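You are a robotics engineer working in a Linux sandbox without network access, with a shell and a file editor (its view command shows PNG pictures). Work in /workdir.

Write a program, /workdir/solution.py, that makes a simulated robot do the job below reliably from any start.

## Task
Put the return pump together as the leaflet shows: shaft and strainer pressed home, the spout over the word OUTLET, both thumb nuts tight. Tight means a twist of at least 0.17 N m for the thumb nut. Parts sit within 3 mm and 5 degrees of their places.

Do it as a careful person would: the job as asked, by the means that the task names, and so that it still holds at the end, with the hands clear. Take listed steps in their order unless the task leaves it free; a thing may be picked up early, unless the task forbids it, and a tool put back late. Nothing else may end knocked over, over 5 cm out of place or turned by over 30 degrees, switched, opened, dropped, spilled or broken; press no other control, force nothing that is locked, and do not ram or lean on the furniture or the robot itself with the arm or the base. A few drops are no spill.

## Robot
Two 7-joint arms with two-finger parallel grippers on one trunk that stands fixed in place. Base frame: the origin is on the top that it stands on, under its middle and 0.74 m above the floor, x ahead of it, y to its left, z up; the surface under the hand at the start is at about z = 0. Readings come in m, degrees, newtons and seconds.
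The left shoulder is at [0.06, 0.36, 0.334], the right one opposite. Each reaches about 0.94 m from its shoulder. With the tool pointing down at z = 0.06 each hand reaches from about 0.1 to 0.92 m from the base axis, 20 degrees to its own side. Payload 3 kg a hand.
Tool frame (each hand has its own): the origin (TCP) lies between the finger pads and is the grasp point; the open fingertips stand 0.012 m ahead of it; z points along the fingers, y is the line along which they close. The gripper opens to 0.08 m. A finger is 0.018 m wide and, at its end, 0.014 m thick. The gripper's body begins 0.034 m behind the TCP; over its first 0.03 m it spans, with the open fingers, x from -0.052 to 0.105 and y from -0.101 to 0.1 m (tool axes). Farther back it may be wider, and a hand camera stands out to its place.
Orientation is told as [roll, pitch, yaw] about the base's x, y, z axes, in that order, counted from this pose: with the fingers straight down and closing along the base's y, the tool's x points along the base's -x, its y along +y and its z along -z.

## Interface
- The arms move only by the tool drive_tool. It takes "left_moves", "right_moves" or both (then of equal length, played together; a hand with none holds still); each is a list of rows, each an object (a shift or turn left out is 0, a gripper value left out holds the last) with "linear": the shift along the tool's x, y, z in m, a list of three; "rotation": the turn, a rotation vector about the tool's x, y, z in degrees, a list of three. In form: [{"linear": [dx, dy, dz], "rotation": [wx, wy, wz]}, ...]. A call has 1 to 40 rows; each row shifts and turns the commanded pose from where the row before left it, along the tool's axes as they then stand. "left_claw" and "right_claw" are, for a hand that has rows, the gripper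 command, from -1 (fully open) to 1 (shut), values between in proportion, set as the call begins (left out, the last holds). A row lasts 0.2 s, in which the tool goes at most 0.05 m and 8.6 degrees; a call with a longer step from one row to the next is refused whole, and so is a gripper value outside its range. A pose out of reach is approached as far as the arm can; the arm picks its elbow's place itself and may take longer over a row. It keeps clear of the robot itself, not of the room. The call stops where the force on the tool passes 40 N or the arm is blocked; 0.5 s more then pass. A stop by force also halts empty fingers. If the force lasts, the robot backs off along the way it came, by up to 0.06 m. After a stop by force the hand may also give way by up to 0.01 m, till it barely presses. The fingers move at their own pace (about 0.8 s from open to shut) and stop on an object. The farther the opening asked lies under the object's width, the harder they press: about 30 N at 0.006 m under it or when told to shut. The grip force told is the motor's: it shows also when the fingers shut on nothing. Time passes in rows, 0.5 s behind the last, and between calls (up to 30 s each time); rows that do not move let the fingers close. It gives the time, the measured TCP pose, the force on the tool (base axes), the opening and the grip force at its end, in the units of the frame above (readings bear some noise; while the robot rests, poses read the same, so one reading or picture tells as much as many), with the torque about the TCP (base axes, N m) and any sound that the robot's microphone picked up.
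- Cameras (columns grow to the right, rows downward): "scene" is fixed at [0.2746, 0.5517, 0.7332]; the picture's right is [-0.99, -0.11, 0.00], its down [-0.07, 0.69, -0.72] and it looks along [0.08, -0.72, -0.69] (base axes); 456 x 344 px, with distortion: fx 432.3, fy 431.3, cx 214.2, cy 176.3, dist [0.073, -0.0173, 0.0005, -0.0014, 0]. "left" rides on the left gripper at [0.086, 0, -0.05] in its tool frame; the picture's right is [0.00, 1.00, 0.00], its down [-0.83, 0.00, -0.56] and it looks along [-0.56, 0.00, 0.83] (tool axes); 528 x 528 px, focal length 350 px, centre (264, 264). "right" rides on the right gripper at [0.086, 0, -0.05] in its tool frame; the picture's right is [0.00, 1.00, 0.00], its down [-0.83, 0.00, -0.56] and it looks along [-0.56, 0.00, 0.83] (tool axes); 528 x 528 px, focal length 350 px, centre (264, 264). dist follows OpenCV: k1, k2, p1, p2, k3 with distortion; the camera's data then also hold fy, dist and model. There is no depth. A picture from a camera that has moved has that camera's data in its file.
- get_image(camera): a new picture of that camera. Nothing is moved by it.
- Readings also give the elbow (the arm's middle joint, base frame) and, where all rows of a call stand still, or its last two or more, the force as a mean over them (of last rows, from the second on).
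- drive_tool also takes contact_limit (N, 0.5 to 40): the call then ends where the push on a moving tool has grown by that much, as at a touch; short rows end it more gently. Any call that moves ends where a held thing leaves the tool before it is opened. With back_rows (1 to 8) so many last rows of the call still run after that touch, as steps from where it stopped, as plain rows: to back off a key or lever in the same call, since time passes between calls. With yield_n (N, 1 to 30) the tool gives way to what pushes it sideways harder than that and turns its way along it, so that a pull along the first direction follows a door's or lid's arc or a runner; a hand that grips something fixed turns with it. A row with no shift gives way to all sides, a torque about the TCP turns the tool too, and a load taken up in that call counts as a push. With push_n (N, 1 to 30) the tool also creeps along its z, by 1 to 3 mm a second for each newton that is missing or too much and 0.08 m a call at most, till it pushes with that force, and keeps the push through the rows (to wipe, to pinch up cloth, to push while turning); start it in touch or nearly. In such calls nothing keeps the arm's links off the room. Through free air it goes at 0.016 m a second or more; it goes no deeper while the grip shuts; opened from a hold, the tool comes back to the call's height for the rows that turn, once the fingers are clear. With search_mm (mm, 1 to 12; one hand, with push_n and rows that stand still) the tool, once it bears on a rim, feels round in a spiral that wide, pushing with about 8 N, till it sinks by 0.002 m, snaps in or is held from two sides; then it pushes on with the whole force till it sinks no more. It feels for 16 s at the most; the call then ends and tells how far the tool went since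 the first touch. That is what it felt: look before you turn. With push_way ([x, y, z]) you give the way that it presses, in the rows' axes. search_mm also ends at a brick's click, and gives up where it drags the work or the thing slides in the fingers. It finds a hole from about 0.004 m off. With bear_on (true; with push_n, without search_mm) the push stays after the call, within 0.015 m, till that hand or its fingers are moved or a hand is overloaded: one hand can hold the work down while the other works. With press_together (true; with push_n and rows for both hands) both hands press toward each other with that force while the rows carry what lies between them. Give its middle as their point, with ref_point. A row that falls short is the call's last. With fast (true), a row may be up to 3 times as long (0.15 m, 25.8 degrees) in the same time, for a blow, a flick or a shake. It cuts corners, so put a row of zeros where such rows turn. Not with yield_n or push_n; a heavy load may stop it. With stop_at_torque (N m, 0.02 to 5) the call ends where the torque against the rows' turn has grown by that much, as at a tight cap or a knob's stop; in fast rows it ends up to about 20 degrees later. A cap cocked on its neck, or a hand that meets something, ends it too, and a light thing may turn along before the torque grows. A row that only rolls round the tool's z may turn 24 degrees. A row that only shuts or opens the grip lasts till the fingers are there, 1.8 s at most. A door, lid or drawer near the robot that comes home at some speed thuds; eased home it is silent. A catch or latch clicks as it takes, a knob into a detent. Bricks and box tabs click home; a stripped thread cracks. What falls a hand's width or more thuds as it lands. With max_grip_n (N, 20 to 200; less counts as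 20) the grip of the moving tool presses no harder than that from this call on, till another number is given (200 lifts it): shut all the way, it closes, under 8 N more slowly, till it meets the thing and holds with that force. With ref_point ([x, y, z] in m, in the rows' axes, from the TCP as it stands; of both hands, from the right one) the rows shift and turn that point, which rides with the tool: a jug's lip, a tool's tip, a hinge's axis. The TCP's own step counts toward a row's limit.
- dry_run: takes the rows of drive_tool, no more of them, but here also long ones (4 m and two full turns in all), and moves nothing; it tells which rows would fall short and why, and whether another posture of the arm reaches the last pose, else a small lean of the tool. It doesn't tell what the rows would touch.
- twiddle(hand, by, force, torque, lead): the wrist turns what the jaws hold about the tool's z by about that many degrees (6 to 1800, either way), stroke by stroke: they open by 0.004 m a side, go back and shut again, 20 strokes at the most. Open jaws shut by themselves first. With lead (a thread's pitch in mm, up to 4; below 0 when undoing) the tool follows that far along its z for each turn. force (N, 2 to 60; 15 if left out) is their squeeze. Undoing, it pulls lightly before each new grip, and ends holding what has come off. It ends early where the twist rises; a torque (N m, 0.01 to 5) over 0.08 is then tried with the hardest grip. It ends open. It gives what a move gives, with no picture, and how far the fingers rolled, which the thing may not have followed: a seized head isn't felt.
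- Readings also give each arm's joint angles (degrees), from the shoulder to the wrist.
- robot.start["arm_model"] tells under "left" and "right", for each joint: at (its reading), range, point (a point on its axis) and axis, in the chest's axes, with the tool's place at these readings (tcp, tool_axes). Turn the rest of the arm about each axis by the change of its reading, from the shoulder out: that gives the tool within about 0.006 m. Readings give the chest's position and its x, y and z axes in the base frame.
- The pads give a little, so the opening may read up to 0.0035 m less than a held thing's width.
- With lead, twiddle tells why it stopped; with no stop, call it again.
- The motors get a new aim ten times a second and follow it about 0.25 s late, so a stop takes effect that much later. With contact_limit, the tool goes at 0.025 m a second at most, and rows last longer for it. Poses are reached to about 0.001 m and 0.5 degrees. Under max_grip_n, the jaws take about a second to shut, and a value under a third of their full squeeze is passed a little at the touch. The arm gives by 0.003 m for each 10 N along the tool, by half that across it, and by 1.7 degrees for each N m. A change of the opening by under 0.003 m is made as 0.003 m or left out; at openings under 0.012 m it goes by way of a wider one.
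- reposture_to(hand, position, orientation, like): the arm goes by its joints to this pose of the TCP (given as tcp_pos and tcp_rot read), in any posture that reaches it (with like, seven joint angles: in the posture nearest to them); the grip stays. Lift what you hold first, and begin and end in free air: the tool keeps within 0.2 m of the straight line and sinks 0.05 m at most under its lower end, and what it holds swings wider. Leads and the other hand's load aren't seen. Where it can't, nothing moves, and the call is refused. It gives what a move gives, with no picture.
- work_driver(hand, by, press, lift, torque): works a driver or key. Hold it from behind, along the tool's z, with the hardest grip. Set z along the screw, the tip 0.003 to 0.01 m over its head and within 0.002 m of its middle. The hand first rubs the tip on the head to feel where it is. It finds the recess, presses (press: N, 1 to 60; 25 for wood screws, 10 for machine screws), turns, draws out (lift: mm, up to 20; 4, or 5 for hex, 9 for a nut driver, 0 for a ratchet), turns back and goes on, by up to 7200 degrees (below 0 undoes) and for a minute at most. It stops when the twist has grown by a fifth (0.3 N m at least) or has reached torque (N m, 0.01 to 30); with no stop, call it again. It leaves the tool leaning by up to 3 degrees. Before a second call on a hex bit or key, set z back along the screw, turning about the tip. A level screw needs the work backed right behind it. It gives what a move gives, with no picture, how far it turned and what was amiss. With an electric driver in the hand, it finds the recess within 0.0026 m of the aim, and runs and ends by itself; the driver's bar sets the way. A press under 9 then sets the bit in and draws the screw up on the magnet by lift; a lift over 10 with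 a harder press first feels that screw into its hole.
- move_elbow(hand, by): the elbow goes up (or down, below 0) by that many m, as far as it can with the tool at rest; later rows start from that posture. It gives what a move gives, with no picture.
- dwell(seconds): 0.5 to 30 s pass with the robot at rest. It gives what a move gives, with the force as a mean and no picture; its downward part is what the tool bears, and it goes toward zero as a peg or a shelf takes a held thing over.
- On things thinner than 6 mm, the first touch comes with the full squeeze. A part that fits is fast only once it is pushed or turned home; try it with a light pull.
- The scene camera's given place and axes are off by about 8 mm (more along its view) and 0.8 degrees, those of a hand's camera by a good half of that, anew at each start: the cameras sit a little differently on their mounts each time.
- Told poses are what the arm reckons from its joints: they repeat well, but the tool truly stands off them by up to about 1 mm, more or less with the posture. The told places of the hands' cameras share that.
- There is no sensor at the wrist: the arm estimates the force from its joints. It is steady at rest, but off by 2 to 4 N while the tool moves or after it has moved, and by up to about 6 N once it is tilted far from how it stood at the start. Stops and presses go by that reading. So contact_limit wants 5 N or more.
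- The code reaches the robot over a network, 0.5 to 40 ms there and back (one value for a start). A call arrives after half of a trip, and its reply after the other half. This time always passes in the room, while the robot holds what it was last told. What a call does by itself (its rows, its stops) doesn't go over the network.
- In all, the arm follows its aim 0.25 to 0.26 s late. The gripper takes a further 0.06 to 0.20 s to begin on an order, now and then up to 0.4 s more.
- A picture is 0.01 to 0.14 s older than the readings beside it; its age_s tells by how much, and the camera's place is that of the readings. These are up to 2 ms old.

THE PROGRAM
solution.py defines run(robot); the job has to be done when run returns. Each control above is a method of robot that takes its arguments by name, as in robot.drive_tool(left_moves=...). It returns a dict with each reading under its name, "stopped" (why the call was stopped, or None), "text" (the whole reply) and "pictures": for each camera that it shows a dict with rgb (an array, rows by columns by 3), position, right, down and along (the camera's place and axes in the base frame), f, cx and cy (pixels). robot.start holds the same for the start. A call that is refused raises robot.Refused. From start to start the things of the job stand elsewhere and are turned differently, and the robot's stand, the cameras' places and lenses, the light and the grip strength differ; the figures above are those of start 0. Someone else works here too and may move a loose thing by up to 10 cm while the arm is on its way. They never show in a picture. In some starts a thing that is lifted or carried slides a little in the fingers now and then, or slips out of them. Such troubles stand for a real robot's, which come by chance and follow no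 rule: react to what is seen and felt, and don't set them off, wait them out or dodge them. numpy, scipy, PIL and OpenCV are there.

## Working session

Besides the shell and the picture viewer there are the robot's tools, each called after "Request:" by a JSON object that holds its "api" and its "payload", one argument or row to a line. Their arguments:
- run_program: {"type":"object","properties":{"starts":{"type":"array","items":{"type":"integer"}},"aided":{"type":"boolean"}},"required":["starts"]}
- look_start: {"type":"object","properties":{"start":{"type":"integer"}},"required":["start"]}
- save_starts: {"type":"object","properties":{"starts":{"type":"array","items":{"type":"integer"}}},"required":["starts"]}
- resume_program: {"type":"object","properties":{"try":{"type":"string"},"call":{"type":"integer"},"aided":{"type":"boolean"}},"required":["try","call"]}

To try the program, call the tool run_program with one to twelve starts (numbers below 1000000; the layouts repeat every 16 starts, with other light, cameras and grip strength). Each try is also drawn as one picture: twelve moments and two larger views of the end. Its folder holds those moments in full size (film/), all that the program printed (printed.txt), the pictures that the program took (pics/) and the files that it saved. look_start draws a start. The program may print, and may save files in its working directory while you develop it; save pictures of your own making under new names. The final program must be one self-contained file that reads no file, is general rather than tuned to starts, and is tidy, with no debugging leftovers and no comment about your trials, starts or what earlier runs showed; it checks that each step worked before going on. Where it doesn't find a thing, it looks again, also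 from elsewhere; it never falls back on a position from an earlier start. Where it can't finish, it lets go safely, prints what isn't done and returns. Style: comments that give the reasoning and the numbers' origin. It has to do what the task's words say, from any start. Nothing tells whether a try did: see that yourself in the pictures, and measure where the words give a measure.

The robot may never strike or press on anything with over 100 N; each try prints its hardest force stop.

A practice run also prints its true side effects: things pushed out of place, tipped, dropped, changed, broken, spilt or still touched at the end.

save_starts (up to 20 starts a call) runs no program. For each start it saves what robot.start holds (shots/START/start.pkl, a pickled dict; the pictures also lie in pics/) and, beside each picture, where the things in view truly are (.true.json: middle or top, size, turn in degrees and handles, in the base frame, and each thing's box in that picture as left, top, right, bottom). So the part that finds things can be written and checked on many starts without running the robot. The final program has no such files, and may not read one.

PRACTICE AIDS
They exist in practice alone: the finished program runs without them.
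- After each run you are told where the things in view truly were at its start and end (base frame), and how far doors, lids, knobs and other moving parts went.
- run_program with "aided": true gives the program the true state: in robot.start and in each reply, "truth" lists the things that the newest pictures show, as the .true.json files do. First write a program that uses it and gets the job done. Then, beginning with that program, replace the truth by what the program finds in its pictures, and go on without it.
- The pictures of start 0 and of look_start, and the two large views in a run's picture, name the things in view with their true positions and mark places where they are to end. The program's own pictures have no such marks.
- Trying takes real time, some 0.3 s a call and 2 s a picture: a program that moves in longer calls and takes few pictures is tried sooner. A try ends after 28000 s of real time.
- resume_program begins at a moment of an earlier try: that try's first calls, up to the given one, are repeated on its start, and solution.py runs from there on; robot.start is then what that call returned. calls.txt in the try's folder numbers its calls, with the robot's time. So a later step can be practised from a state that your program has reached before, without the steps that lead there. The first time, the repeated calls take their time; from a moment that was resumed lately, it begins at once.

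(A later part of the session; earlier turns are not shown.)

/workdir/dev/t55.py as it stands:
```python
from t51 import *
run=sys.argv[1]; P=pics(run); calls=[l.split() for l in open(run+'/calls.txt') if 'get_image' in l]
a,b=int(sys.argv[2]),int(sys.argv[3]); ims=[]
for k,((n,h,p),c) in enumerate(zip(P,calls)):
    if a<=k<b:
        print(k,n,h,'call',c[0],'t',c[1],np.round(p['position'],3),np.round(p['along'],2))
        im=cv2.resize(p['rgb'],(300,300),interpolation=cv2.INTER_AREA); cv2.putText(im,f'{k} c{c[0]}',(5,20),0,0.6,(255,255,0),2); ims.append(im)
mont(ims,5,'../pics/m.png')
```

```bash
cd /workdir && cat src/h_look.py
```

```text
# ------------------------------------------------------------------ finding everything
# What of the robot itself could be taken for a part: the trunk, and the plates under the arms.
ROBOT_BLOCKERS = [box_skin(low, high, 1) for low, high in (
    ((-0.065, -0.052, 0), (0.045, 0.052, 0.08)), ((-0.135, -0.035, 0.07), (0.075, 0.035, 0.115)),
    ((-0.14, -0.022, 0.1), (0.01, 0.022, 0.5)),
    ((-0.1, 0.26, 0), (0.085, 0.46, 0.02)), ((-0.1, -0.46, 0), (0.085, -0.26, 0.02)))]
SPHERE = unit(np.array([n for n in itertools.product((-1, 0, 1), repeat=3) if any(n)], float))
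BENCH = (-0.05, -0.75), (0.75, 0.75)  # as far as the hands can work
# Views of the left hand that cover its half of the bench from 0.5 m: place, azimuths and elevation.
ANY_AZIMUTH = range(0, 360, 30)
SURVEY = [((0.2, 0.62), ANY_AZIMUTH, 90), ((0.32, 0.38), ANY_AZIMUTH, 90), ((0.5, 0.15), (-30, 0, 30), 62),
          ((0.34, 0.1), ANY_AZIMUTH, 90), ((0.14, -0.12), (180,), 75)]
# True things mostly score 0.7 to 1 in settle(); other things of their colour mostly stay under 0.55.
SURE, PLAIN = 0.7, 0.55
# On its seat a part scores 0.7 or more; the pump's own round edges can lend an absent one 0.5.
SEATED = 0.62


class Watcher(Planner):
    """Knows where the things are, and looks again where they no longer are."""

    def __init__(self, robot):
        super().__init__(robot)
        self.mounts = {hand: Mount() for hand in HANDS}
        self.body = Thing("pump body", BODY, (BLACK, 70, 80, 90))
        self.holder = Thing("holder", HOLDER, (WOOD, 10, 80, 100))
        self.parts = pump_parts()
        self.shaft, self.impeller, self.ring, self.cover, *self.nuts, self.strainer = self.parts
        self.leaflet = None
        # Until the leaflet is found, it may stand anywhere ahead.
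        self.obstacles["leaflet"] = [Convex.box(pose(), (0.3, -0.6, 0), (0.8, 0.6, 0.27))]

    def picture(self, hand):
        picture = self.call("get_image", camera=hand)["pictures"][hand]
        limbs = [apply(self.tool(other(hand)), points)
                 for points in HAND_BOXES + np.split(finger_skin(self.gap(other(hand))), 2)]
        for arm, shown in ((hand, BALL_LINK <= 3), (other(hand), ~BALL_IS_HAND)):
            centres = self.arms[arm].balls(self.joints(arm))[0]
            limbs += [centre + 1.05 * radius * SPHERE for centre, radius in zip(centres[shown], BALL_RADIUS[shown])]
        return View(picture, self.mounts[hand], self.tool(hand), self.gap(hand), limbs)

    def look(self, target, distance, directions, hands=HANDS):
        """A picture of a point from the handiest of some (azimuth, elevation) directions; None if there is none."""
        options = []
        for hand, (azimuth, elevation) in itertools.product(hands, directions):
            tool = viewpoint(target, distance, azimuth, elevation)
            if self.hand_room(tool, OPEN) > 0.02:
                options.append((*self.best_posture(hand, [tool]), hand, tool))
        roomy = (option for option in sorted(options, key=lambda option: option[0]) if option[0] < 6
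                 and self.arm_room(option[2], option[1], True, self.parked(other(option[2]), option[3][:3, 3])) > 0.02)
        for _, joints, hand, tool in itertools.islice(roomy, 3):
            try:
                self.make_way(hand, tool[:3, 3])
                self.travel(hand, joints)
            except Trouble:
                continue
            self.fingers(hand, OPEN)
            return self.picture(hand)
        return None

    def note(self, thing, where):
        thing.where = where
        self.obstacles.pop(thing.name, None)
        if where is not None:
            self.obstacles[thing.name] = hull(thing.shape, where)
            thing.last_seen, thing.last_axis = thing.middle, where[:3, 2]

    def blockers(self, *but, above=0.0):
        """Corner points of everything else that is known to rise above a level, and may hide a thing or pass for it."""
        known = [[apply(thing.where @ solid.frame, solid.corners) for solid in thing.shape.solids]
                 for thing in [self.body, self.holder] + self.parts if thing.where is not None and thing not in but]
        known = [[corners for corners in solids if corners[:, 2].max() > above] for solids in known]
        leaflet = [] if self.leaflet is None else [apply(self.leaflet, LEAFLET_CORNERS)]
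        return [np.vstack(solids) for solids in known if solids] + ROBOT_BLOCKERS + leaflet

    # -- the first look round

    def survey(self, turned):
        """Pictures of the whole bench, one by one; None for a place that no camera gets to see."""
        for hand, side in zip(HANDS, (1, -1)):
            for (x, y), azimuths, elevation in SURVEY:
                target = np.r_[turn(EZ, turned)[:2, :2] @ (0.04, 0) + (x - 0.04, side * y), 0]
                yield self.look(target, 0.52, [(azimuth, elevation) for azimuth in azimuths], [hand])

    def find_leaflet(self, views):
        """It is large, so coarse pictures do; it faces the robot, give or take 45 degrees."""
        views = [view.coarse(4) for view in views]
        guesses = [pose((0.56, 0, 0), turn(EZ, yaw)) for yaw in range(-135, -44, 5)]
        # Shifted along its length it still matches above, below and at a printed picture, so rivals are compared.
        rivals = best_matches(LEAFLET, guesses, views, [view.free() for view in views], (0.18, 0.42), 0.012, count=5)
        self.fit_leaflet(rivals, views, 0.01)
        if self.leaflet is None:
            raise Trouble("the leaflet was not found")

    def fit_leaflet(self, guesses, views, error):
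        """As an obstacle it is widened by what the fit may be off."""
        where, score = plainest(rated_fit(LEAFLET, guess, views, [0.02, 0.02, 0, 0, 0, 5]) for guess in guesses)
        if score > 0.5:
            self.leaflet = where
            corners = LEAFLET_CORNERS + np.sign(LEAFLET_CORNERS) * error
            self.obstacles["leaflet"] = [Convex.around(where, corners, [(0, -0.267, 0.142), (0, 0.267, 0.055)])]

    def find_body(self, views):
        """The body, and each camera's mount from how the body looks in its different views."""
        for mount in self.mounts.values():
            mount.forget()
        found = search(self.body, [view.coarse(3) for view in views], *BENCH, self.blockers(self.body))
        if not found or found[0][1] < 0.35:
            raise Trouble("the pump body was not found")
        self.note(self.body, found[0][0])
        for hand in HANDS:
            own = [view for view in views if view.mount is self.mounts[hand]]
            self.calibrate(hand, own, (9, 7, 5, 4, 3, 2))
            # Views from all round separate the camera's offset from the body's place.
            for side in (45, 135, 225, 315):
                view = self.look(apply(self.body.where, EZ * 0.07), 0.21,
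                                 itertools.product((side - 30, side, side + 30), (55, 70)), [hand])
                own += [view] if view else []
                views += [view] if view else []
            self.calibrate(hand, own, (9, 7, 5, 4, 3, 2, 2))
            self.mounts[hand].known = True
        where, support = fit(BODY, self.body.where, views, [2 * MM] * 3 + [0, 0, 1], self.blockers(self.body))
        if support < 0.5:
            raise Trouble("the pictures of the pump body do not agree")
        self.note(self.body, self.outlet_side(where, views))

    def calibrate(self, hand, views, reaches):
        where, _ = fit(BODY, self.body.where, views, [5 * MM, 5 * MM, 1 * MM, 0, 0, 2], self.blockers(self.body),
                       reaches, mount=self.mounts[hand])
        self.note(self.body, where)

    def outlet_side(self, where, views):
        """Turn the body's frame so that the white lettering on its black deck is on the -y side."""
        word = grid((-0.014, -0.0375), (0.014, -0.0325), 0.5 * MM).reshape(-1, 3) + EZ * DECK * MM
        frames = where, where @ pose(axes=turn(EZ, 180))
        mottled = np.zeros(2)
        for view in views:
            pixels = view.project(np.array([apply(frame, word) for frame in frames]))
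            if view.sample(view.free(), pixels).min() > 0:
                mottled += view.sample(view.log, pixels).mean(2).std(1)
        if mottled.max() < 2 * mottled.min() or mottled.max() == 0:
            raise Trouble("the word OUTLET was not found")
        return frames[mottled.argmax()]

    def find_bearings(self):
        """Survey the bench until the leaflet and the body show, each time from other places; gives the pictures."""
        views = []
        for turned in (0, 120, 240):
            views += filter(None, self.survey(turned))
            try:
                self.find_leaflet(views)
                self.find_body(views)
                return views
            except Trouble as trouble:
                print(f"Looking again: {trouble}")
        raise Trouble("the work place was not made out")

    def look_round(self):
        for hand in HANDS:
            self.glide(hand, shifted(self.tool(hand), EZ * max(0, 0.42 - self.tool(hand)[2, 3])))
        views = self.find_bearings()
        self.fit_leaflet([self.leaflet], [view.coarse(2) for view in views], 4 * MM)  # the mounts are known now
        # Plain colours first: what is known is masked, and cannot be taken for the white nuts.
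        for part in [self.shaft, self.ring, self.cover, self.impeller, self.strainer] + self.nuts:
            self.spot(part, views, *BENCH)

    # -- loose parts

    def spot_holder(self, views, low, high):
        """The board alone looks much the same from both ends; the shaft and the ring tell them apart."""
        blockers = self.blockers(self.holder, self.shaft, self.ring)
        found = search(self.holder, views, np.array(low) - 0.06, np.array(high) + 0.06, blockers)
        if not found or found[0][1] < PLAIN:
            return
        ends = [found[0][0] @ pose(axes=turn(EZ, yaw)) for yaw in (0, 180)]
        if self.holder.where is not None and self.shaft.placed:
            return self.note(self.holder, min(ends, key=lambda end: apart(end, self.holder.where)[1]))
        laden = joined((HOLDER, pose()), (SHAFT_END, SHAFT_ON_HOLDER), (RING, RING_ON_HOLDER))
        fits = [rated_fit(laden, end, views, [2 * MM, 2 * MM, 0.3 * MM, 0, 0, 2], blockers) for end in ends]
        self.note(self.holder, plainest(fits)[0])

    def round_about(self, part, where):
        """The blockers for a part in this pose; one that has fallen may lie on a board or on the deck."""
        if part.has_fallen:
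            return self.blockers(part, above=apply(where, part.shape.corners)[:, 2].min() + 0.024)
        return self.blockers(part, *([self.holder, self.ring] if part in (self.shaft, self.ring) else []))

    def refit_in_socket(self, where, views):
        """The shaft stands straight in its holder's socket; once jolted, it leans there by up to 4 degrees."""
        shape = SHAFT.among(HOLDER, inverse(where) @ self.holder.where, by_tone=False)
        blockers = self.blockers(self.shaft, self.holder, self.ring)
        best = rated_fit(shape, where, views, [2 * MM, 2 * MM, 0.3 * MM, 0, 0, 0], blockers)
        if best[1] < 0.85:
            for yaw, lean in [(0, 0)] + [(yaw, 4) for yaw in range(0, 360, 30)]:
                guess = pose(where[:3, 3], turn(turn(EZ, yaw) @ EX, lean) @ turn(EZ, heading(where[:3, 0])))
                leaning, score = rated_fit(shape, guess, views, [MM, MM, 0.3 * MM, 1, 1, 0], blockers)
                best = plainest([best, (leaning, score - 0.1)])
        return best

    def refit(self, part, where, views):
        """A part's pose and score from a good guess."""
        if part is self.shaft and where[2, 2] > 0.9 and self.holder.where is not None:
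            return self.refit_in_socket(where, views)
        blockers = self.round_about(part, where)
        fits = [settle(part, part.shape, where, views, blockers)]
        if not part.is_round and fits[0][1] < 0.8:
            fits += [settle(part, part.shape, where @ pose(axes=turn(EZ, yaw)), views, blockers)
                     for yaw in (-12, -6, 6, 12)]
        if part.has_fallen:
            fits.append(settle(part, part.shape.by_edges(), where, views, blockers))
        if part in self.nuts and abs(where[2, 2]) < 0.5 and apply(where, NUT.corners)[:, 2].min() < 4 * MM:
            # It may have sagged since it was last seen; taken for level, it would hang askew in the fingers.
            for lean, _ in part.rests[:2]:
                rest = part.resting(apply(where, EZ * part.patch_at)[:2], heading(where[:3, 2]), lean)
                rest, score = settle(part, NUT, rest, views, blockers)
                fits.append((rest, score - 0.08))
        return plainest(fits)

    def accept(self, part, where, views):
        """Note a part that was found. A round one may be given any spin, so it gets the one that suits its grips."""
        if part is self.strainer:
            where = slots_last(where, views)
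        if part is self.shaft and where[2, 2] < 0.9 and where[:3, 2] @ part.last_axis < 0:
            where = end_for_end(SHAFT, where)  # its ends look alike, but it most likely points as it did before
        if part is self.ring and self.holder.where is not None:
            across = unit(np.cross(where[:3, 2], self.holder.where[:3, 0]))  # some grips then fit between the rails
            where = pose(where[:3, 3], np.c_[np.cross(across, where[:3, 2]), across, where[:3, 2]])
        elif part.is_round:
            where = pose(where[:3, 3], turn(EZ, heading(where[:3, 2])) @ turn(EY, angle_between(where[:3, 2], EZ)))
        self.note(part, where)
        return True

    def spot(self, part, views, low, high):
        """Search a rectangle of the bench for a part, and note where it is; False if it does not show."""
        found, beside = [], [part]
        if part in (self.shaft, self.ring):
            beside += [self.holder, self.ring]
            self.spot_holder(views, low, high)
            if self.holder.where is not None:
                place = SHAFT_ON_HOLDER if part is self.shaft else RING_ON_HOLDER
                found = [self.refit(part, self.holder.where @ place, views)]
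        if not found or found[0][1] < PLAIN:
            found = search(part, views, low, high, self.blockers(*beside))
        return bool(found) and found[0][1] > PLAIN and self.accept(part, found[0][0], views)

    def suspects(self, part, view):
        """The poses in which a part that has fallen may lie, by one picture: on the bench or on the pump's deck."""
        seen = view.onto_level(np.array([(0, 0), (0, 1), (1, 0), (1, 1)]) * view.size, 0)[:, :2]
        bench = np.clip(seen.min(0), *BENCH), np.clip(seen.max(0), *BENCH)
        deck = self.body.middle[:2] - 0.05, self.body.middle[:2] + 0.05
        found = []
        for (area, level), by_tone in itertools.product(((bench, 0), (deck, DECK)), (True, False)):
            rests = {(lean, level) for lean, _ in part.rests}
            found += search(part, [view], *area, self.blockers(part, above=level * MM + 0.024), by_tone, rests)
        if part is self.shaft and self.holder.where is not None:
            found.append(self.refit(part, self.holder.where @ SHAFT_ON_HOLDER, [view]))
        return [where for where, score in sorted(found, key=lambda pair: -pair[1]) if score > 0.45]

    def close_views(self, point, elevations=(50, 70)):
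        """Pictures of a point from two different sides; in a corner, from wherever a camera gets to."""
        views, azimuths = [], ANY_AZIMUTH
        anyhow = (*elevations, 35, 90)
        for distance, heights in [(0.2, elevations)] * 2 + [(0.3, elevations)] * 2 + [(0.3, anyhow), (0.4, anyhow)]:
            directions = [way for way in itertools.product(azimuths, heights) if self.in_sight(point, *way)]
            view = self.look(point, distance, directions) if len(views) < 2 else None
            if view:
                views, azimuths = views + [view], heading(view.eye[:3, 2]) + np.arange(60, 301, 30)
        return views

    def can_rest(self, part, where):
        """A part that has fallen neither floats nor lies inside the pump; loose things it may have pushed away."""
        skin = apply(where, part.skin)
        gaps = {name: min(piece.distance(skin).min() for piece in pieces) for name, pieces in self.obstacles.items()}
        if part is self.shaft and gaps.get(self.holder.name, 0) < -1.5 * MM:
            return False  # the holder's rails and edges look just like the shaft lying along them
        return min(skin[:, 2].min(), *gaps.values()) < 5 * MM and gaps[self.body.name] > -3.5 * MM

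    def inspect(self, part, where, eye):
        """A suspect's score, pose and pictures from close by. If it leans on a board, it is nearer to the eye."""
        middle, lying = apply(where, part.shape.middle), abs(where[2, 2]) < 0.9
        views = self.close_views(middle)
        if not views:
            return 0.0, where, views
        best, score = self.refit(part, where, views)
        if part is self.shaft and not lying:
            return score, best, views
        score *= self.can_rest(part, best)
        if len(views) > 1 and score < 0.85:
            axes, blockers = level_axes(where), self.round_about(part, where)
            guesses = [pose(middle + (eye - middle) * rise / (eye - middle)[2],
                            axes @ turn(EX, roll) @ turn(EY, pitch) @ axes.T) @ pose(-middle) @ where
                       for rise in np.arange(0, 0.022, 0.003) for pitch in range(-18, 19, 6)
                       for roll in ((0,) if lying else range(-18, 19, 9))]
            small = [view.coarse(2) for view in views]
            masks = [view.free(blockers, length(middle - view.eye[:3, 3])) for view in small]
            for shape in (part.shape, part.shape.by_edges()):
                guess = best_matches(shape, guesses, small, masks, 4.5 * MM, 1.5 * MM)[0]
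                leaning, rating = rated_fit(shape, guess, views, [2 * MM] * 3 + [4 * (not lying), 4, 4], blockers, axes)
                if rating - 0.05 > score and self.can_rest(part, leaning):
                    best, score = leaning, rating - 0.05
        return score, best, views

    def views_for(self, part):
        """Pictures from above and from the sides of where a part last was, then of all the bench."""
        if part.last_seen is not None:
            for distance, azimuths, elevations in ((0.38, ANY_AZIMUTH, (90, 75)), (0.3, range(0, 180, 30), (70, 55)),
                                                   (0.3, range(180, 360, 30), (70, 55))):
                yield self.look(np.r_[part.last_seen[:2], 0], distance, itertools.product(azimuths, elevations))
        yield from self.survey(turned=self.random.uniform(0, 360))

    def find(self, part):
        """Look for a part that is not where it was; it may have been moved, or have fallen in any way."""
        self.note(part, None)
        part.has_fallen, inspected, best = True, [], (0.0,)
        doubt = 0.12 * (part is self.shaft)  # any straight edge is a fair match for it
        for count, view in enumerate(filter(None, self.views_for(part))):
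            # From above, the pump's own round edges look like a part on its seat, so it must show from the sides too.
            if self.spot_on_seat(part, [view]):
                top = apply(part.where, part.shape.middle * (0, 0, 2))
                if self.spot_on_seat(part, self.close_views(top, (35, 50)) or [view]):
                    return
            for where in self.suspects(part, view)[:3]:
                middle = apply(where, part.shape.middle)
                if best[0] - doubt < SURE and sum(length(middle - place) < 0.02 for place in inspected) < 2:
                    best = max(best, self.inspect(part, where, view.eye[:3, 3]), key=lambda found: found[0])
                    inspected.append(middle)
            # The more places have shown nothing better, the more a fair match counts.
            if best[0] - doubt > max(SURE - 0.025 * count, PLAIN):
                return self.accept(part, *best[1:])
        raise Trouble(f"the {part.name} was not found")

    def still_there(self, part, view):
        """Refine a part's pose from close by; False if it has tipped or been moved, and is to be taken otherwise."""
        where, score = self.refit(part, part.where, [view])
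        shift, twist = apart(where, part.where)
        # Right where it is expected, less is needed to believe in it.
        if score > (0.35 if shift < 3 * MM else PLAIN) and shift < 8 * MM and twist < 15:
            tipped = abs(where[2, 2] - part.where[2, 2]) > 0.1
            self.note(part, where)
            return not tipped
        if part.has_fallen or not self.spot(part, [view], part.middle[:2] - 0.13, part.middle[:2] + 0.13):
            self.note(part, None)
        return False

    def neighbours_moved(self, part, view):
        """Other parts near this one may have been moved too, and the hand is to keep clear of them."""
        moved = False
        for neighbour in self.parts:
            if neighbour is part or neighbour.placed or neighbour.where is None:
                continue
            middle = neighbour.middle
            shown = view.sample(view.free(self.blockers(neighbour, self.holder)), view.project(neighbour.corners))
            if shown.min() > 0 and self.refit(neighbour, neighbour.where, [view])[1] < 0.35:
                self.spot(neighbour, [view], middle[:2] - 0.12, middle[:2] + 0.12)
                moved |= length(neighbour.middle - middle) > 8 * MM
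        return moved

    # -- the pump as it grows

    def assembly(self, *but):
        """The body with the parts that are on it, in the body's frame."""
        return joined((BODY, pose()), *[(part.shape, inverse(self.body.where) @ part.where)
                                        for part in self.parts if part.placed and part not in but])

    def in_sight(self, point, azimuth, elevation):
        """Whether the pump leaves a point in sight for a camera that looks this way."""
        eye = point - 0.2 * turn(EZ, azimuth) @ turn(EY, elevation) @ EX
        eye, point = apply(inverse(self.body.where), [eye, point])
        return self.assembly().first_hit(eye, point[None])[0][0] > 0.195

    def seen_body(self, views, blockers=(), but=()):
        """The body's pose as these pictures have it, with the arm's own error in this posture taken out."""
        where, _ = fit(self.assembly(*but), self.body.where, views, [1.2 * MM, 1.2 * MM, 0.6 * MM, 0, 0, 0.4],
                       [], (5, 4, 3, 2, 2), masks=[view.free(blockers) for view in views])
        return where

    def seen_on_pump(self, part, views, guess, spread):
        """Fit a part that is on the pump, from a guess in the body's frame; gives its pose there, and its score."""
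        body = self.seen_body(views, [apply(self.body.where @ guess, part.shape.corners)] * (part is not self.ring),
                              [part])
        shapes = [part.shape.among(self.assembly(part), inverse(guess), by_tone) for by_tone in (True, False)]
        where, score = plainest(rated_fit(shape, body @ guess, views, spread) for shape in shapes)
        return inverse(body) @ where, score

    def spot_on_seat(self, part, views):
        """A part that has left the fingers over the pump may stand on its seat, at any level."""
        self.note(part, None)
        masks, levels = [view.free() for view in views], np.arange(part.seated, part.meets + MM, MM)
        scores = [match(part.shape.among(self.assembly(part), inverse(part.seat(level)), by_tone=False),
                        self.body.where @ part.seat(level), views, masks, np.zeros((1, 3)))[0][0] for level in levels]
        guess = part.seat(levels[np.argmax(scores)])
        where, score = self.seen_on_pump(part, views, guess, [MM, MM, MM, 2, 2, 2 * (not part.is_round)])
        if score > SEATED and length(where[:2, 3] - guess[:2, 3]) < 2 * MM and angle_between(where[:3, 2], EZ) < 5:
            self.note(part, self.body.where @ part.seat(where[2, 3]))
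        return part.where is not None

    def is_started(self, part):
        """Whether a part stands on its seat's axis, low enough to be held there."""
        where = inverse(self.body.where) @ part.where
        return length(where[:2, 3] - (part.x, 0)) < 2 * MM and where[2, 3] < part.meets + MM
```

```bash
cd /workdir && cat src/g_plan.py src/f_parts.py
```

```text
# ------------------------------------------------------------------ choosing a hand and a grip
STAND_OFF = 0.06  # from this far before a grip, the hand's camera has the part in the middle of its picture
TIPS = np.array([[0.009, 0, 0.012], [-0.009, 0, 0.012]])  # the corners of the fingertips
# Costs of a plan: up to EASY no joint, obstacle or lean is near its limit; beyond HOPELESS it is not tried.
EASY, HOPELESS = 6.0, 16.0
# A way to take a part: the pose of the point between the pads, the part's width there, how far below that
# point the fingertips may reach, an extra cost, and how far behind that point the TCP stays.
Grip = collections.namedtuple("Grip", "pinch width depth cost back", defaults=[0.0])
# Rough grips: the tool's spin, its lean (beyond 50 degrees the gripper's back meets the bench) and its roll, the place
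# along the part from -1 to 1, how far the part is beside the fingers' middle, and whether only their tips take it.
ROUGH_WAYS = list(itertools.product(range(0, 360, 15), (-50, -25, 0, 25, 50), [0], (0, -0.7, 0.7), (0, -0.01, 0.01),
                                    (0, 1)))
ROUGH_RANGE = (0, -55, -15, -0.92, -0.027, 0), (360, 55, 15, 0.92, 0.027, 1)


def grip(height, tilt=0.0, spin=0.0):
    """A tool pose in a part's frame: the TCP on its axis, the fingers leaning about their closing line."""
    return pose(EZ * height, turn(EZ, spin) @ POINTING_DOWN @ turn(EY, tilt))


def centring_grips(part, where):
    """The grips that centre a part at rest between the pads; leaning ones reach no deeper than a straight one."""
    lying = abs(where[2, 2]) < 0.9
    tools = [where @ grip(part.grip_at, tilt, spin) for tilt in range(-180, 180, 15)
             for spin in range(0, 360, 180 if lying else 30)]
    return [Grip(tool, part.width, np.inf if lying else 0.012, 0) for tool in tools
            if angle_between(tool[:3, 2], -EZ) < (62 if lying else 47)]


def pinches(ring, where):
    """Squeezed from outside the ring gives way, so it is pinched by its wall, 5 mm from the fingertips."""
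    walls = [where @ grip(ring.grip_at, 0, spin) @ pose(EY * side * RING.solids[0].radius)
             for spin in range(0, 360, 15) for side in (1, -1)]
    return [Grip(wall @ pose(axes=turn(EY, tilt)), ring.width, 0.008, 0, back=0.007)
            for wall in walls for tilt in range(-45, 46, 15)]


def rough_grips(part, where, ways):
    """Grips to get a part that is not upright out of a corner; it may twist, or be raked in, as they close."""
    if where[2, 2] > 0.9 or part.shape in (RING, COVER):
        return []
    skin, found = apply(where, part.skin), []
    for spin, tilt, roll, along, aside, shallow in ways:
        axes = level_axes(where) @ turn(EZ, spin) @ POINTING_DOWN @ turn(EY, tilt) @ turn(EX, roll)
        lengthwise = abs(axes[:, 1] @ where[:3, 2]) > 0.6
        if lengthwise and (abs(along) > 0.5 or part.shape is STRAINER):
            continue  # a finger would go into the strainer's open end, and carry it off
        point = apply(where, part.shape.middle * (1 + along))
        local = (skin - point) @ axes
        between_pads = local[np.abs(local[:, 0]) < 0.011, 1]
        width = np.ptp(between_pads) + 2 * abs(aside)
        centre = point + axes[:, 1] * ((between_pads.min() + between_pads.max()) / 2 + aside)
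        cost = 1 + 3 * abs(np.sin(np.radians(2 * spin))) + abs(along) + min(200 * abs(aside), 2.5) + round(shallow)
        if width < OPEN - 0.012:
            found.append(Grip(pose(centre, axes), width, 5 * MM if round(shallow) else np.inf, cost))
    return found


def lean_cost(tool, lying):
    """A part that lies has to be turned upright, so leaning by 45 degrees at both ends is normal for it."""
    return (angle_between(tool[:3, 2], -EZ) / (60 if lying else 45)) ** 2


def lifted(tool, part, held, level):
    """The tool pose raised until the part in it, and the fingers, are at least at this level."""
    lowest = min(apply(tool @ inverse(held), part.shape.corners)[:, 2].min(), tool[2, 3] - 0.02)
    return shifted(tool, EZ * max(0.0, level - lowest))


class Plan:
    """One hand takes a part where it has a certain width, and brings it to a target pose."""

    def __init__(self, cost, hand=None, held=None, width=0.0):
        self.cost, self.hand, self.width = cost, hand, width
        self.target, self.is_relay, self.troubles, self.sink = None, False, 0, 0.0
        self.held = held  # the tool's pose in the part's frame
        # Wide enough for some millimetres of error; inside the ring there is less room.
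        self.opening = min(OPEN, width + (0.012 if width < 0.005 else 0.018))

    def by(self, hand):
        plan = copy.copy(self)
        plan.hand = hand
        return plan


class Planner(Mover):
    def __init__(self, robot):
        super().__init__(robot)
        self.costs = {}  # of the ways weighed for the present choice

    def misses(self, hand, tool):
        """How much speaks against a pose of this hand: it has not worked out before, or much the same one has not."""
        gaps = [apart(failed, tool) for who, failed in self.setbacks if who == hand]
        return (sum(distance < 4 * MM and angle < 6 for distance, angle in gaps)
                + min(2, sum(distance < 0.03 and angle < 25 for distance, angle in gaps)))

    def options(self, part, where, grips=None):
        """Plans that begin with these grips, each raised until the fingers clear the bench, boards and rails."""
        grips = (pinches if part.shape is RING else centring_grips)(part, where) if grips is None else grips
        corners, plans = apply(where, part.shape.corners), []
        supports = [piece for piece in self.pieces([part.name])
                    if piece.top < max(corners[:, 2].min(), 0) + 0.012 and piece.distance(corners).min() < 0.04]
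        for pinch, width, depth, cost, back in grips:
            tool, plan = pinch @ pose((0, 0, -back)), Plan(cost, width=width)
            tips = apply(tool, TIPS)[:, 2].min()
            fingers = apply(tool, np.vstack([finger_skin(plan.opening), finger_skin(width)]))
            raised = max(0, pinch[2, 3] - depth - tips, 0.5 * MM - fingers[:, 2].min())
            for piece in supports:
                over = piece.distance(fingers * (1, 1, 0) + EZ * (piece.top - MM)) < 0.5 * MM
                raised = max(raised, piece.top + 0.5 * MM - fingers[over, 2].min(initial=1))
            plan.held = inverse(where) @ shifted(tool, EZ * raised)
            bite = pinch[2, 3] - tips - raised - abs(tool[2, 1]) * part.width / 2  # of the higher finger
            if bite > MM and part.hull.distance(apply(plan.held, HAND_SKIN)).min() > 4 * MM:
                # With little of the pads below the part's middle, the fingers are to feel for what is under it.
                plan.sink = 3 * MM if bite < 4 * MM else 0.0
                plan.cost += lean_cost(tool, abs(where[2, 2]) < 0.9) * (1 + shortfall(bite, 6 * MM) * 4)
                plan.cost += 3 * shortfall(bite, 6 * MM)
                plans += [plan.by(hand) for hand in HANDS]
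        return plans

    def way_to_grip(self, tool):
        """Free air, stand-off and grip."""
        stand_off = tool @ pose((0, 0, -STAND_OFF))
        return [shifted(stand_off, EZ * max(0.03, TRAVEL_FLOOR + 0.05 - stand_off[2, 3])), stand_off, tool]

    def way_to_target(self, part, held, target):
        """Free air and target."""
        tool = target @ held
        level = max([TRAVEL_FLOOR] + [piece.top + 0.028 for piece in self.pieces([part.name])
                                      if piece.distance(target[:3, 3] * (1, 1, 0) + EZ * (piece.top - MM)) < 0.05])
        return [lifted(tool, part, held, level), tool]

    def way_cost(self, hand, part, way, opening):
        key = hand, len(way), opening, (way[-1].round(3) + 0.0).tobytes()
        if key not in self.costs:
            tools = [way[-2]] + [shifted(way[-1], EZ * rise) for rise in (2 * MM, 0.04)]
            room = min(self.hand_room(tool, opening, [part.name]) for tool in tools)
            self.costs[key] = np.inf if room < 1.5 * MM else (
                self.best_posture(hand, way, start=READY)[0] + 2 * shortfall(room, 0.012)
                + 2 * self.misses(hand, way[-1]))
        return self.costs[key]

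    def plan_target(self, part, taken, targets, best):
        """A better plan than the best so far, with this grip and one of some target poses, or else that one."""
        for target in targets:
            tool = target @ taken.held
            cost = taken.cost + lean_cost(tool, abs(taken.held[2, 2]) < 0.8)
            if cost + 0.4 < best.cost and angle_between(tool[:3, 2], -EZ) < 65:
                way = self.way_to_target(part, taken.held, target)
                cost += self.way_cost(taken.hand, part, way, taken.width + 0.008)
                if cost < best.cost:
                    best = copy.copy(taken)
                    best.cost, best.target = cost, target
        return best

    def plan(self, part, where, options, targets, worst):
        """The cheapest of some grips with one of some target poses, if one costs less than the worst."""
        best = Plan(worst)
        for taken in sorted(map(copy.copy, options), key=lambda plan: plan.cost):
            downward = any(angle_between((target @ taken.held)[:3, 2], -EZ) < 65 for target in targets)
            if downward and taken.cost + 1.0 < best.cost:
                taken.cost += self.way_cost(taken.hand, part, self.way_to_grip(where @ taken.held), taken.opening)
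                best = self.plan_target(part, taken, targets, best)
        return best if best.hand else None

    def free_places(self, part, near, count):
        """Places on the bench, well inside its edges and reach, with room all round; the nearest first."""
        points = grid((0.2, -0.33), (0.44, 0.33), 0.03).reshape(-1, 3) + EZ * 0.009
        room = np.min([piece.distance(points) for piece in self.pieces([part.name]) + TRUNK], 0)
        cost = length(points - near) + 3 * np.clip(0.11 - room, 0, None)
        places = []
        for point in points[room > 0.05][cost[room > 0.05].argsort()]:
            if all(length(point[:2] - place) > 0.1 for place in places):
                places.append(point[:2])
        return places[:count]

    def relay(self, part, options, seats, best):
        """A plan to lay a part where it can be taken better, if that beats the best plan so far, or else that one."""
        # Setting a part down needs no precision, so an awkward grip counts for less there.
        worst = best.cost - 2.5 if best else HOPELESS
        # What lies is laid down again, and the rest as it was at first.
        upright = part.where[2, 2]
        lean = next((lean for lean, _ in part.rests if lean % 180 and abs(upright) < 0.9), part.rests[0][0])
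        for place in self.free_places(part, part.middle, 3):
            for yaw in range(0, 360 if lean or not part.is_round else 1, 45):
                rest = part.resting(place, yaw, lean)
                onward = self.plan(part, rest, self.options(part, rest), seats, min(worst, EASY))
                # A hand cannot lean enough to lay down what stands on its head, but it can tip it past its balance.
                laid = part.resting(place, yaw, 125) if upright < -0.9 else rest
                targets = part.spun(laid) if abs(upright) > 0.9 else [laid]
                relay = onward and self.plan(part, part.where, options, targets,
                                             min(HOPELESS, (worst - onward.cost) * 3))
                if relay:
                    best, worst, relay.is_relay = relay, onward.cost + relay.cost / 3, True
            if worst < EASY - 1:
                break
        return best

    def choose(self, part, seats):
        """Straight to its seat if that goes well; else first aside, and in a tight corner with any grip that fits."""
        self.costs, options = {}, self.options(part, part.where)
        best = self.plan(part, part.where, options, seats, HOPELESS)
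        if best and best.cost < EASY:
            return best
        for ways in (ROUGH_WAYS, self.random.uniform(*ROUGH_RANGE, (6000, 6))):
            rough = self.options(part, part.where, rough_grips(part, part.where, ways))
            best = self.relay(part, options + rough, seats, best)
            if best:
                break
        return best


# ------------------------------------------------------------------ the things of the job
# Sizes are in mm, measured in close pictures from several sides. A part's z axis points up once it
# is fitted, and its origin is the middle of its lower end. The word OUTLET is on the body's -y side.
DECK, COLLAR_TOP, STUD_TOP, STUD_X = 83.5, 90.0, 101.5, 46.0
BODY = Shape(Block(WOOD, (175.5, 123.2), 0, 10.4), Block(BLACK, (107.2, 77.1), 10.4, DECK),
             Block(BLACK, (114.4, 77.1), 10.4, 80.3), Block(BLACK, (107.2, 82.5), 10.4, 80.3),
             Cylinder(BLACK, 47.1, 80, COLLAR_TOP),
             *[Cylinder(WHITE, 5.9, 80, STUD_TOP, (side * STUD_X, 0, 0)) for side in (1, -1)],
             marks=[(47.1, (0, 0, COLLAR_TOP)), (41.2, (0, 0, COLLAR_TOP)), (27, (0, 0, DECK))])
# The board that the shaft stands on, in a socket, and the ring lies on, across two rails.
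HOLDER = Shape(Block(WOOD, (169.4, 79.4), 0, 9.9), Cylinder(WOOD, 20, 9, 28.5, (-57.7, 0, 0)),
               *[Block(WOOD, (75, 5), 9, 18.9, (35, side * 15, 0)) for side in (1, -1)])
SHAFT_ON_HOLDER, RING_ON_HOLDER = pose((-0.0577, 0, 0.0099)), pose((0.035, 0, 0.0189))
# The leaflet is an A3 sheet that leans back on a prop; its front is on the -y side.
LEAFLET = Shape(Block(PAPER, (420, 1), 0, 298, (0, -96, 0), turn(EX, -27.5)))
LEAFLET_CORNERS = np.array([(x, y, z) for x in (-0.21, 0.21) for y, z in ((-0.097, 0), (0.045, 0.267), (0.1, 0))])

SHAFT = Shape(Cylinder(WHITE, 6, 0, 82))
SHAFT_END = Shape(Cylinder(WHITE, 6, 81.5, 82))  # lit from above, a standing shaft is bright only here
IMPELLER = Shape(Cylinder(BLACK, 25.2, 0, 43.6), Cylinder(WHITE, 37.6, 43.6, 46), Cylinder(WHITE, 38, 60.6, 62),
                 Cylinder(WHITE, 12.5, 46, 65), marks=[(22, (0, 0, 62)), (6.7, (0, 0, 65))],
                 ends=[Cylinder(SHADED, 34, 46, 60.6)])
RING = Shape(Torus(ORANGE, 52.2, 4.25, 2.1))
COVER = Shape(Cylinder(BLUE, 57.5, 0, 22), Cylinder(BLUE, 55, 20, 23.3), Cylinder(BLUE, 28.8, 20, 40),
              Cylinder(BLUE, 26.6, 20, 41.7), Block(BLUE, (113.5, 19.7), 0.2, 4.7),
              Cylinder(BLUE, 18, 20, 60.8, (0, 0, 10.8), turn(EX, 90)),
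              marks=[(7.3, (STUD_X, 0, 4.7)), (7.3, (-STUD_X, 0, 4.7)), (21.7, (0, 0, 41.7))])
NUT = Shape(Cylinder(WHITE, 13.8, 0, 25), Cylinder(WHITE, 24.85, 24, 34.75), Cylinder(WHITE, 21.8, 25, 36.25),
            marks=[(21.8, (0, 0, 36.25))],
            ends=[Cylinder(SHADED, 13.8, -0.05, 0), Cylinder(BLACK, 7.1, -0.1, 0),
                  Cylinder(SHADED, 24.85, 23.95, 24), Cylinder(SHADED, 21.8, 36.25, 36.3)])
STRAINER = Shape(Cylinder(BLACK, 35.5, 0, 43.4))


def hull(shape, where):
    return [Convex.around(where @ solid.frame, solid.corners) for solid in shape.solids]


class Thing:
    """Something to be found on the bench.

    patch: the tone that gives it away, where on its axis that is, and how thick and long it looks (mm).
    rests: the ways it can rest, each as its axis's angle from the vertical and the level under it (mm).
    """

    def __init__(self, name, shape, patch, rests=((0, 0),), is_round=False):
        self.name, self.shape, self.rests, self.is_round = name, shape, rests, is_round
        self.tone, (self.patch_at, self.thickness, self.extent) = patch[0], np.array(patch[1:]) * MM
        self.where, self.last_seen, self.last_axis = None, None, EZ

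    @property
    def middle(self):
        return apply(self.where, self.shape.middle)

    @property
    def corners(self):
        return apply(self.where, self.shape.corners)

    def resting(self, xy, yaw, lean=0, level=0):
        """Its pose with the patch over a point and its axis leaning towards a yaw."""
        axes = turn(EZ, yaw) @ turn(EY, lean)
        return pose(np.r_[xy - axes[:2, 2] * self.patch_at, level * MM - (self.shape.corners @ axes[2]).min()], axes)


class Part(Thing):
    """A part of the pump.

    grip: how far up its axis the fingers take it, and how wide it is there (mm).
    levels: the height of its lower end where it first meets the pump, is plainly in, is let go, and ends (mm).
    """

    def __init__(self, name, shape, patch, rests, grip, levels, x=0.0):
        super().__init__(name, shape, patch, rests, is_round=shape is not COVER)
        self.grip_at, self.width = np.array(grip) * MM
        self.meets, self.entered, self.released, self.seated = np.array(levels) * MM
        self.x, self.hull = x * MM, Convex.around(pose(), shape.corners)
        self.skin = np.vstack([apply(solid.frame, solid.corners * (1, 1, 0) + EZ * z)
                               for solid in shape.on_its_side.solids
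                               for z in np.linspace(solid.corners[0, 2], solid.corners[-1, 2], 15)])
        self.snaps = shape in (SHAFT, STRAINER)
        self.placed = self.has_fallen = False

    def seat(self, level):
        """Its pose in the body's frame, with its lower end at a level."""
        return pose((self.x, 0, level))

    def spun(self, where):
        """The poses that are as good as this one: a round part may be turned about its axis."""
        return [where @ pose(axes=turn(EZ, spin)) for spin in range(0, 360 if self.is_round else 1, 30)]

    def seats(self, body):
        """The poses in which it may be let go."""
        return self.spun(body @ self.seat(self.released))


def pump_parts():
    """The parts in the leaflet's order. A nut lies level on its head's rim, or sags onto its shank."""
    nut = NUT, (WHITE, 24, 26, 30), ((90, 0), (77, 0), (180, 0), (0, 0)), (30, 25), (102.8, 101.0, 99, 92.9)
    return [Part("shaft", SHAFT, (WHITE, 41, 6, 82), ((90, 0), (90, 10), (0, 0)), (78, 6), (43.5, 39, 29.5, 29.5)),
            Part("impeller", IMPELLER, (WHITE, 58, 38, 38), ((0, 0), (82, 0)), (62, 38), (111.5, 108.5, 41.6, 41)),
            Part("seal ring", RING, (ORANGE, 2, 5, 57), ((0, 19), (0, 0)), (2.1, 4.5), (113, 113, 113, 83.9)),
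            Part("cover", COVER, (BLUE, 20, 58, 58), ((0, 0),), (38, 28.8), (STUD_TOP, 91, 88, 88)),
            Part("first thumb nut", *nut, x=-STUD_X), Part("second thumb nut", *nut, x=STUD_X),
            Part("strainer", STRAINER, (BLACK, 21.7, 36, 40), ((90, 0), (0, 0)), (32, 35.5), (129.7, 125, 116, 116))]


def end_for_end(shape, where):
    """The pose of a plain cylinder that looks the same, with its ends exchanged."""
    return where @ pose(2 * shape.middle, turn(EX, 180))


def slots_last(where, views):
    """The strainer's pose with the smooth sleeve at its origin and the slotted half beyond."""
    poses, stripes = (where, end_for_end(STRAINER, where)), np.zeros(2)
    for view, (k, candidate) in itertools.product(views, enumerate(poses)):
        eye = apply(inverse(candidate), view.eye[:3, 3]) - STRAINER.middle
        arc = turn(EZ, heading(eye) + np.arange(-40, 41, 5)) @ EX * STRAINER.solids[0].radius
        pixels = view.project(apply(candidate, arc[:, None] + np.arange(32, 39)[:, None] * EZ * MM))
        if view.sample(view.free(), pixels).min() > 0:
            shade = view.sample(view.log, pixels).mean((1, 2))
            stripes[k] += np.abs(np.diff(shade, 2)).mean() * length(eye[:2]) / length(eye) ** 3
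    return poses[stripes.argmax()]


def level_axes(where):
    """Upright axes whose x points the way that a pose leans."""
    return turn(EZ, heading(where[:3, 2] if abs(where[2, 2]) < 0.9 else where[:3, 0]))


def clearest(views, masks, point, count):
    """The nearest of the views that show a point, and their masks."""
    shown = [(view, mask) for view, mask in zip(views, masks) if view.sample(mask, view.project(point[None])) > 0]
    shown.sort(key=lambda pair: length(pair[0].eye[:3, 3] - point))
    return [view for view, _ in shown[:count]], [mask for _, mask in shown[:count]]


def rated_fit(shape, where, views, spread, blockers=(), axes=np.eye(3)):
    """Fit a shape from a good guess; gives its pose and how plainly it shows there, up to 1."""
    reach = np.clip(max(spread[:3]) / max(view.pixel_size(where[:3, 3]) for view in views), 4, 12)
    where, support = fit(shape, where, views, spread, blockers, (reach, reach * 0.7, 4, 3, 2), axes)
    masks = [view.free(blockers, length(where[:3, 3] - view.eye[:3, 3])) for view in views]
    contrast, shown = match(shape, where, views, masks, np.zeros((1, 3)))
    return where, np.sqrt(max(contrast[0], 0) * support * min(1, shown[0] / 0.6))


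def plainest(fits):
    """The best of some (pose, score) pairs."""
    return max(fits, key=lambda pair: pair[1])


def settle(thing, shape, where, views, blockers, slack=4 * MM):
    """The same for a thing at rest, which keeps its height and can only turn in some ways."""
    lying = abs(where[2, 2]) < 0.9
    spread = [slack, slack, 0.5 * MM, 0, 3 * (lying and len(views) > 1), 8 if lying or not thing.is_round else 0]
    return rated_fit(shape, where, views, spread, blockers, level_axes(where))


def search(thing, views, low, high, blockers, by_tone=True, rests=None):
    """The poses within a rectangle at which a thing shows in some views, the plainest first."""
    shape, tone = (thing.shape, thing.tone) if by_tone else (thing.shape.by_edges(), NO_TONE)
    masks = [view.free(blockers) for view in views]
    found, places = [], {}
    for lean, level in rests or thing.rests:
        sample = thing.resting(np.zeros(2), 0, lean, level)
        height = round(apply(sample, EZ * thing.patch_at)[2], 2)
        if height not in places:
            places[height] = spots(views, masks, low, high, tone, height, thing.thickness, thing.extent)
        for xy in places[height][:6]:
            point = np.r_[xy, height]
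            near, _ = clearest(views, masks, point, 3)
            if not near:
                continue
            # Guesses are tried on pixels so large that the thing only just shows.
            pixel = max(1.4 * MM, min(thing.thickness / 4, thing.extent / 22))
            small = [view.coarse(int(np.clip(pixel / view.pixel_size(point) + 0.3, 1, 8))) for view in near]
            radius = length(apply(sample, shape.corners)[:, :2]).max()
            turns = 1 if thing.is_round and lean % 180 == 0 else int(2 * np.pi * radius / (4 * pixel))
            guesses = [thing.resting(xy, yaw, lean, level) for yaw in np.arange(turns) * 360 / turns]
            small_masks = [view.free(blockers, length(point - view.eye[:3, 3])) for view in small]
            reach = thing.extent / (4 if by_tone else 2.5)
            where = best_matches(shape, guesses, small, small_masks, reach, 1.2 * pixel)[0]
            found.append(settle(thing, shape, where, near, blockers, 3 * pixel))
    return sorted(found, key=lambda pair: -pair[1])
```

```bash
cd /workdir/dev && python t55.py ../runs/075_start203 38 63 2>&1 | cut -c1-100
```

```text
38 301 right call 264 t 453.8 [0.2   0.18  0.157] [ 0.32  0.06 -0.94]
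39 314 right call 277 t 470.7 [ 0.315 -0.19   0.205] [ 0.    0.33 -0.94]
40 324 right call 286 t 480.9 [ 0.314 -0.19   0.253] [ 0.    0.33 -0.94]
41 335 left call 296 t 501.8 [ 0.138 -0.214  0.171] [-0.63  0.43 -0.65]
42 339 left call 300 t 504.1 [ 0.138 -0.215  0.124] [-0.63  0.43 -0.65]
43 352 left call 312 t 535.0 [ 0.07  -0.144  0.38 ] [-0.  0. -1.]
44 358 left call 318 t 545.1 [ 0.202 -0.146  0.175] [-0.64 -0.   -0.77]
45 365 left call 325 t 553.9 [ 0.005 -0.147  0.209] [ 0.34  0.   -0.94]
46 373 left call 332 t 565.2 [ 0.166 -0.166  0.171] [-0.74  0.16 -0.65]
47 377 left call 336 t 567.6 [ 0.166 -0.167  0.124] [-0.74  0.16 -0.65]
48 390 left call 348 t 593.0 [0.502 0.163 0.38 ] [-0.  0. -1.]
49 394 left call 352 t 598.5 [0.33  0.164 0.246] [ 0.57  0.   -0.82]
50 397 left call 355 t 601.6 [0.413 0.215 0.282] [ 0.3  -0.17 -0.94]
51 401 left call 359 t 608.6 [0.121 0.63  0.52 ] [-0. -0. -1.]
52 404 left call 362 t 613.5 [0.241 0.389 0.52 ] [-0. -0. -1.]
53 407 left call 365 t 618.6 [0.21  0.282 0.46 ] [ 0.4  -0.23 -0.89]
54 411 left call 368 t 624.7 [0.261 0.11  0.52 ] [-0. -0. -1.]
55 417 right call 374 t 638.6 [ 0.12 -0.61  0.52] [-0. -0. -1.]
56 420 right call 377 t 644.0 [ 0.241 -0.371  0.521] [-0.  0. -1.]
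57 424 right call 381 t 652.1 [ 0.209 -0.019  0.46 ] [ 0.41 -0.23 -0.88]
58 428 right call 384 t 658.2 [ 0.261 -0.09   0.521] [-0. -0. -1.]
59 432 right call 388 t 665.9 [0.502 0.162 0.381] [-0.    0.01 -1.  ]
60 435 right call 391 t 670.8 [0.329 0.163 0.246] [ 0.57  0.   -0.82]
61 438 right call 394 t 673.9 [0.413 0.214 0.282] [ 0.29 -0.17 -0.94]
62 445 left call 401 t 688.4 [0.188 0.592 0.52 ] [-0. -0. -1.]
```

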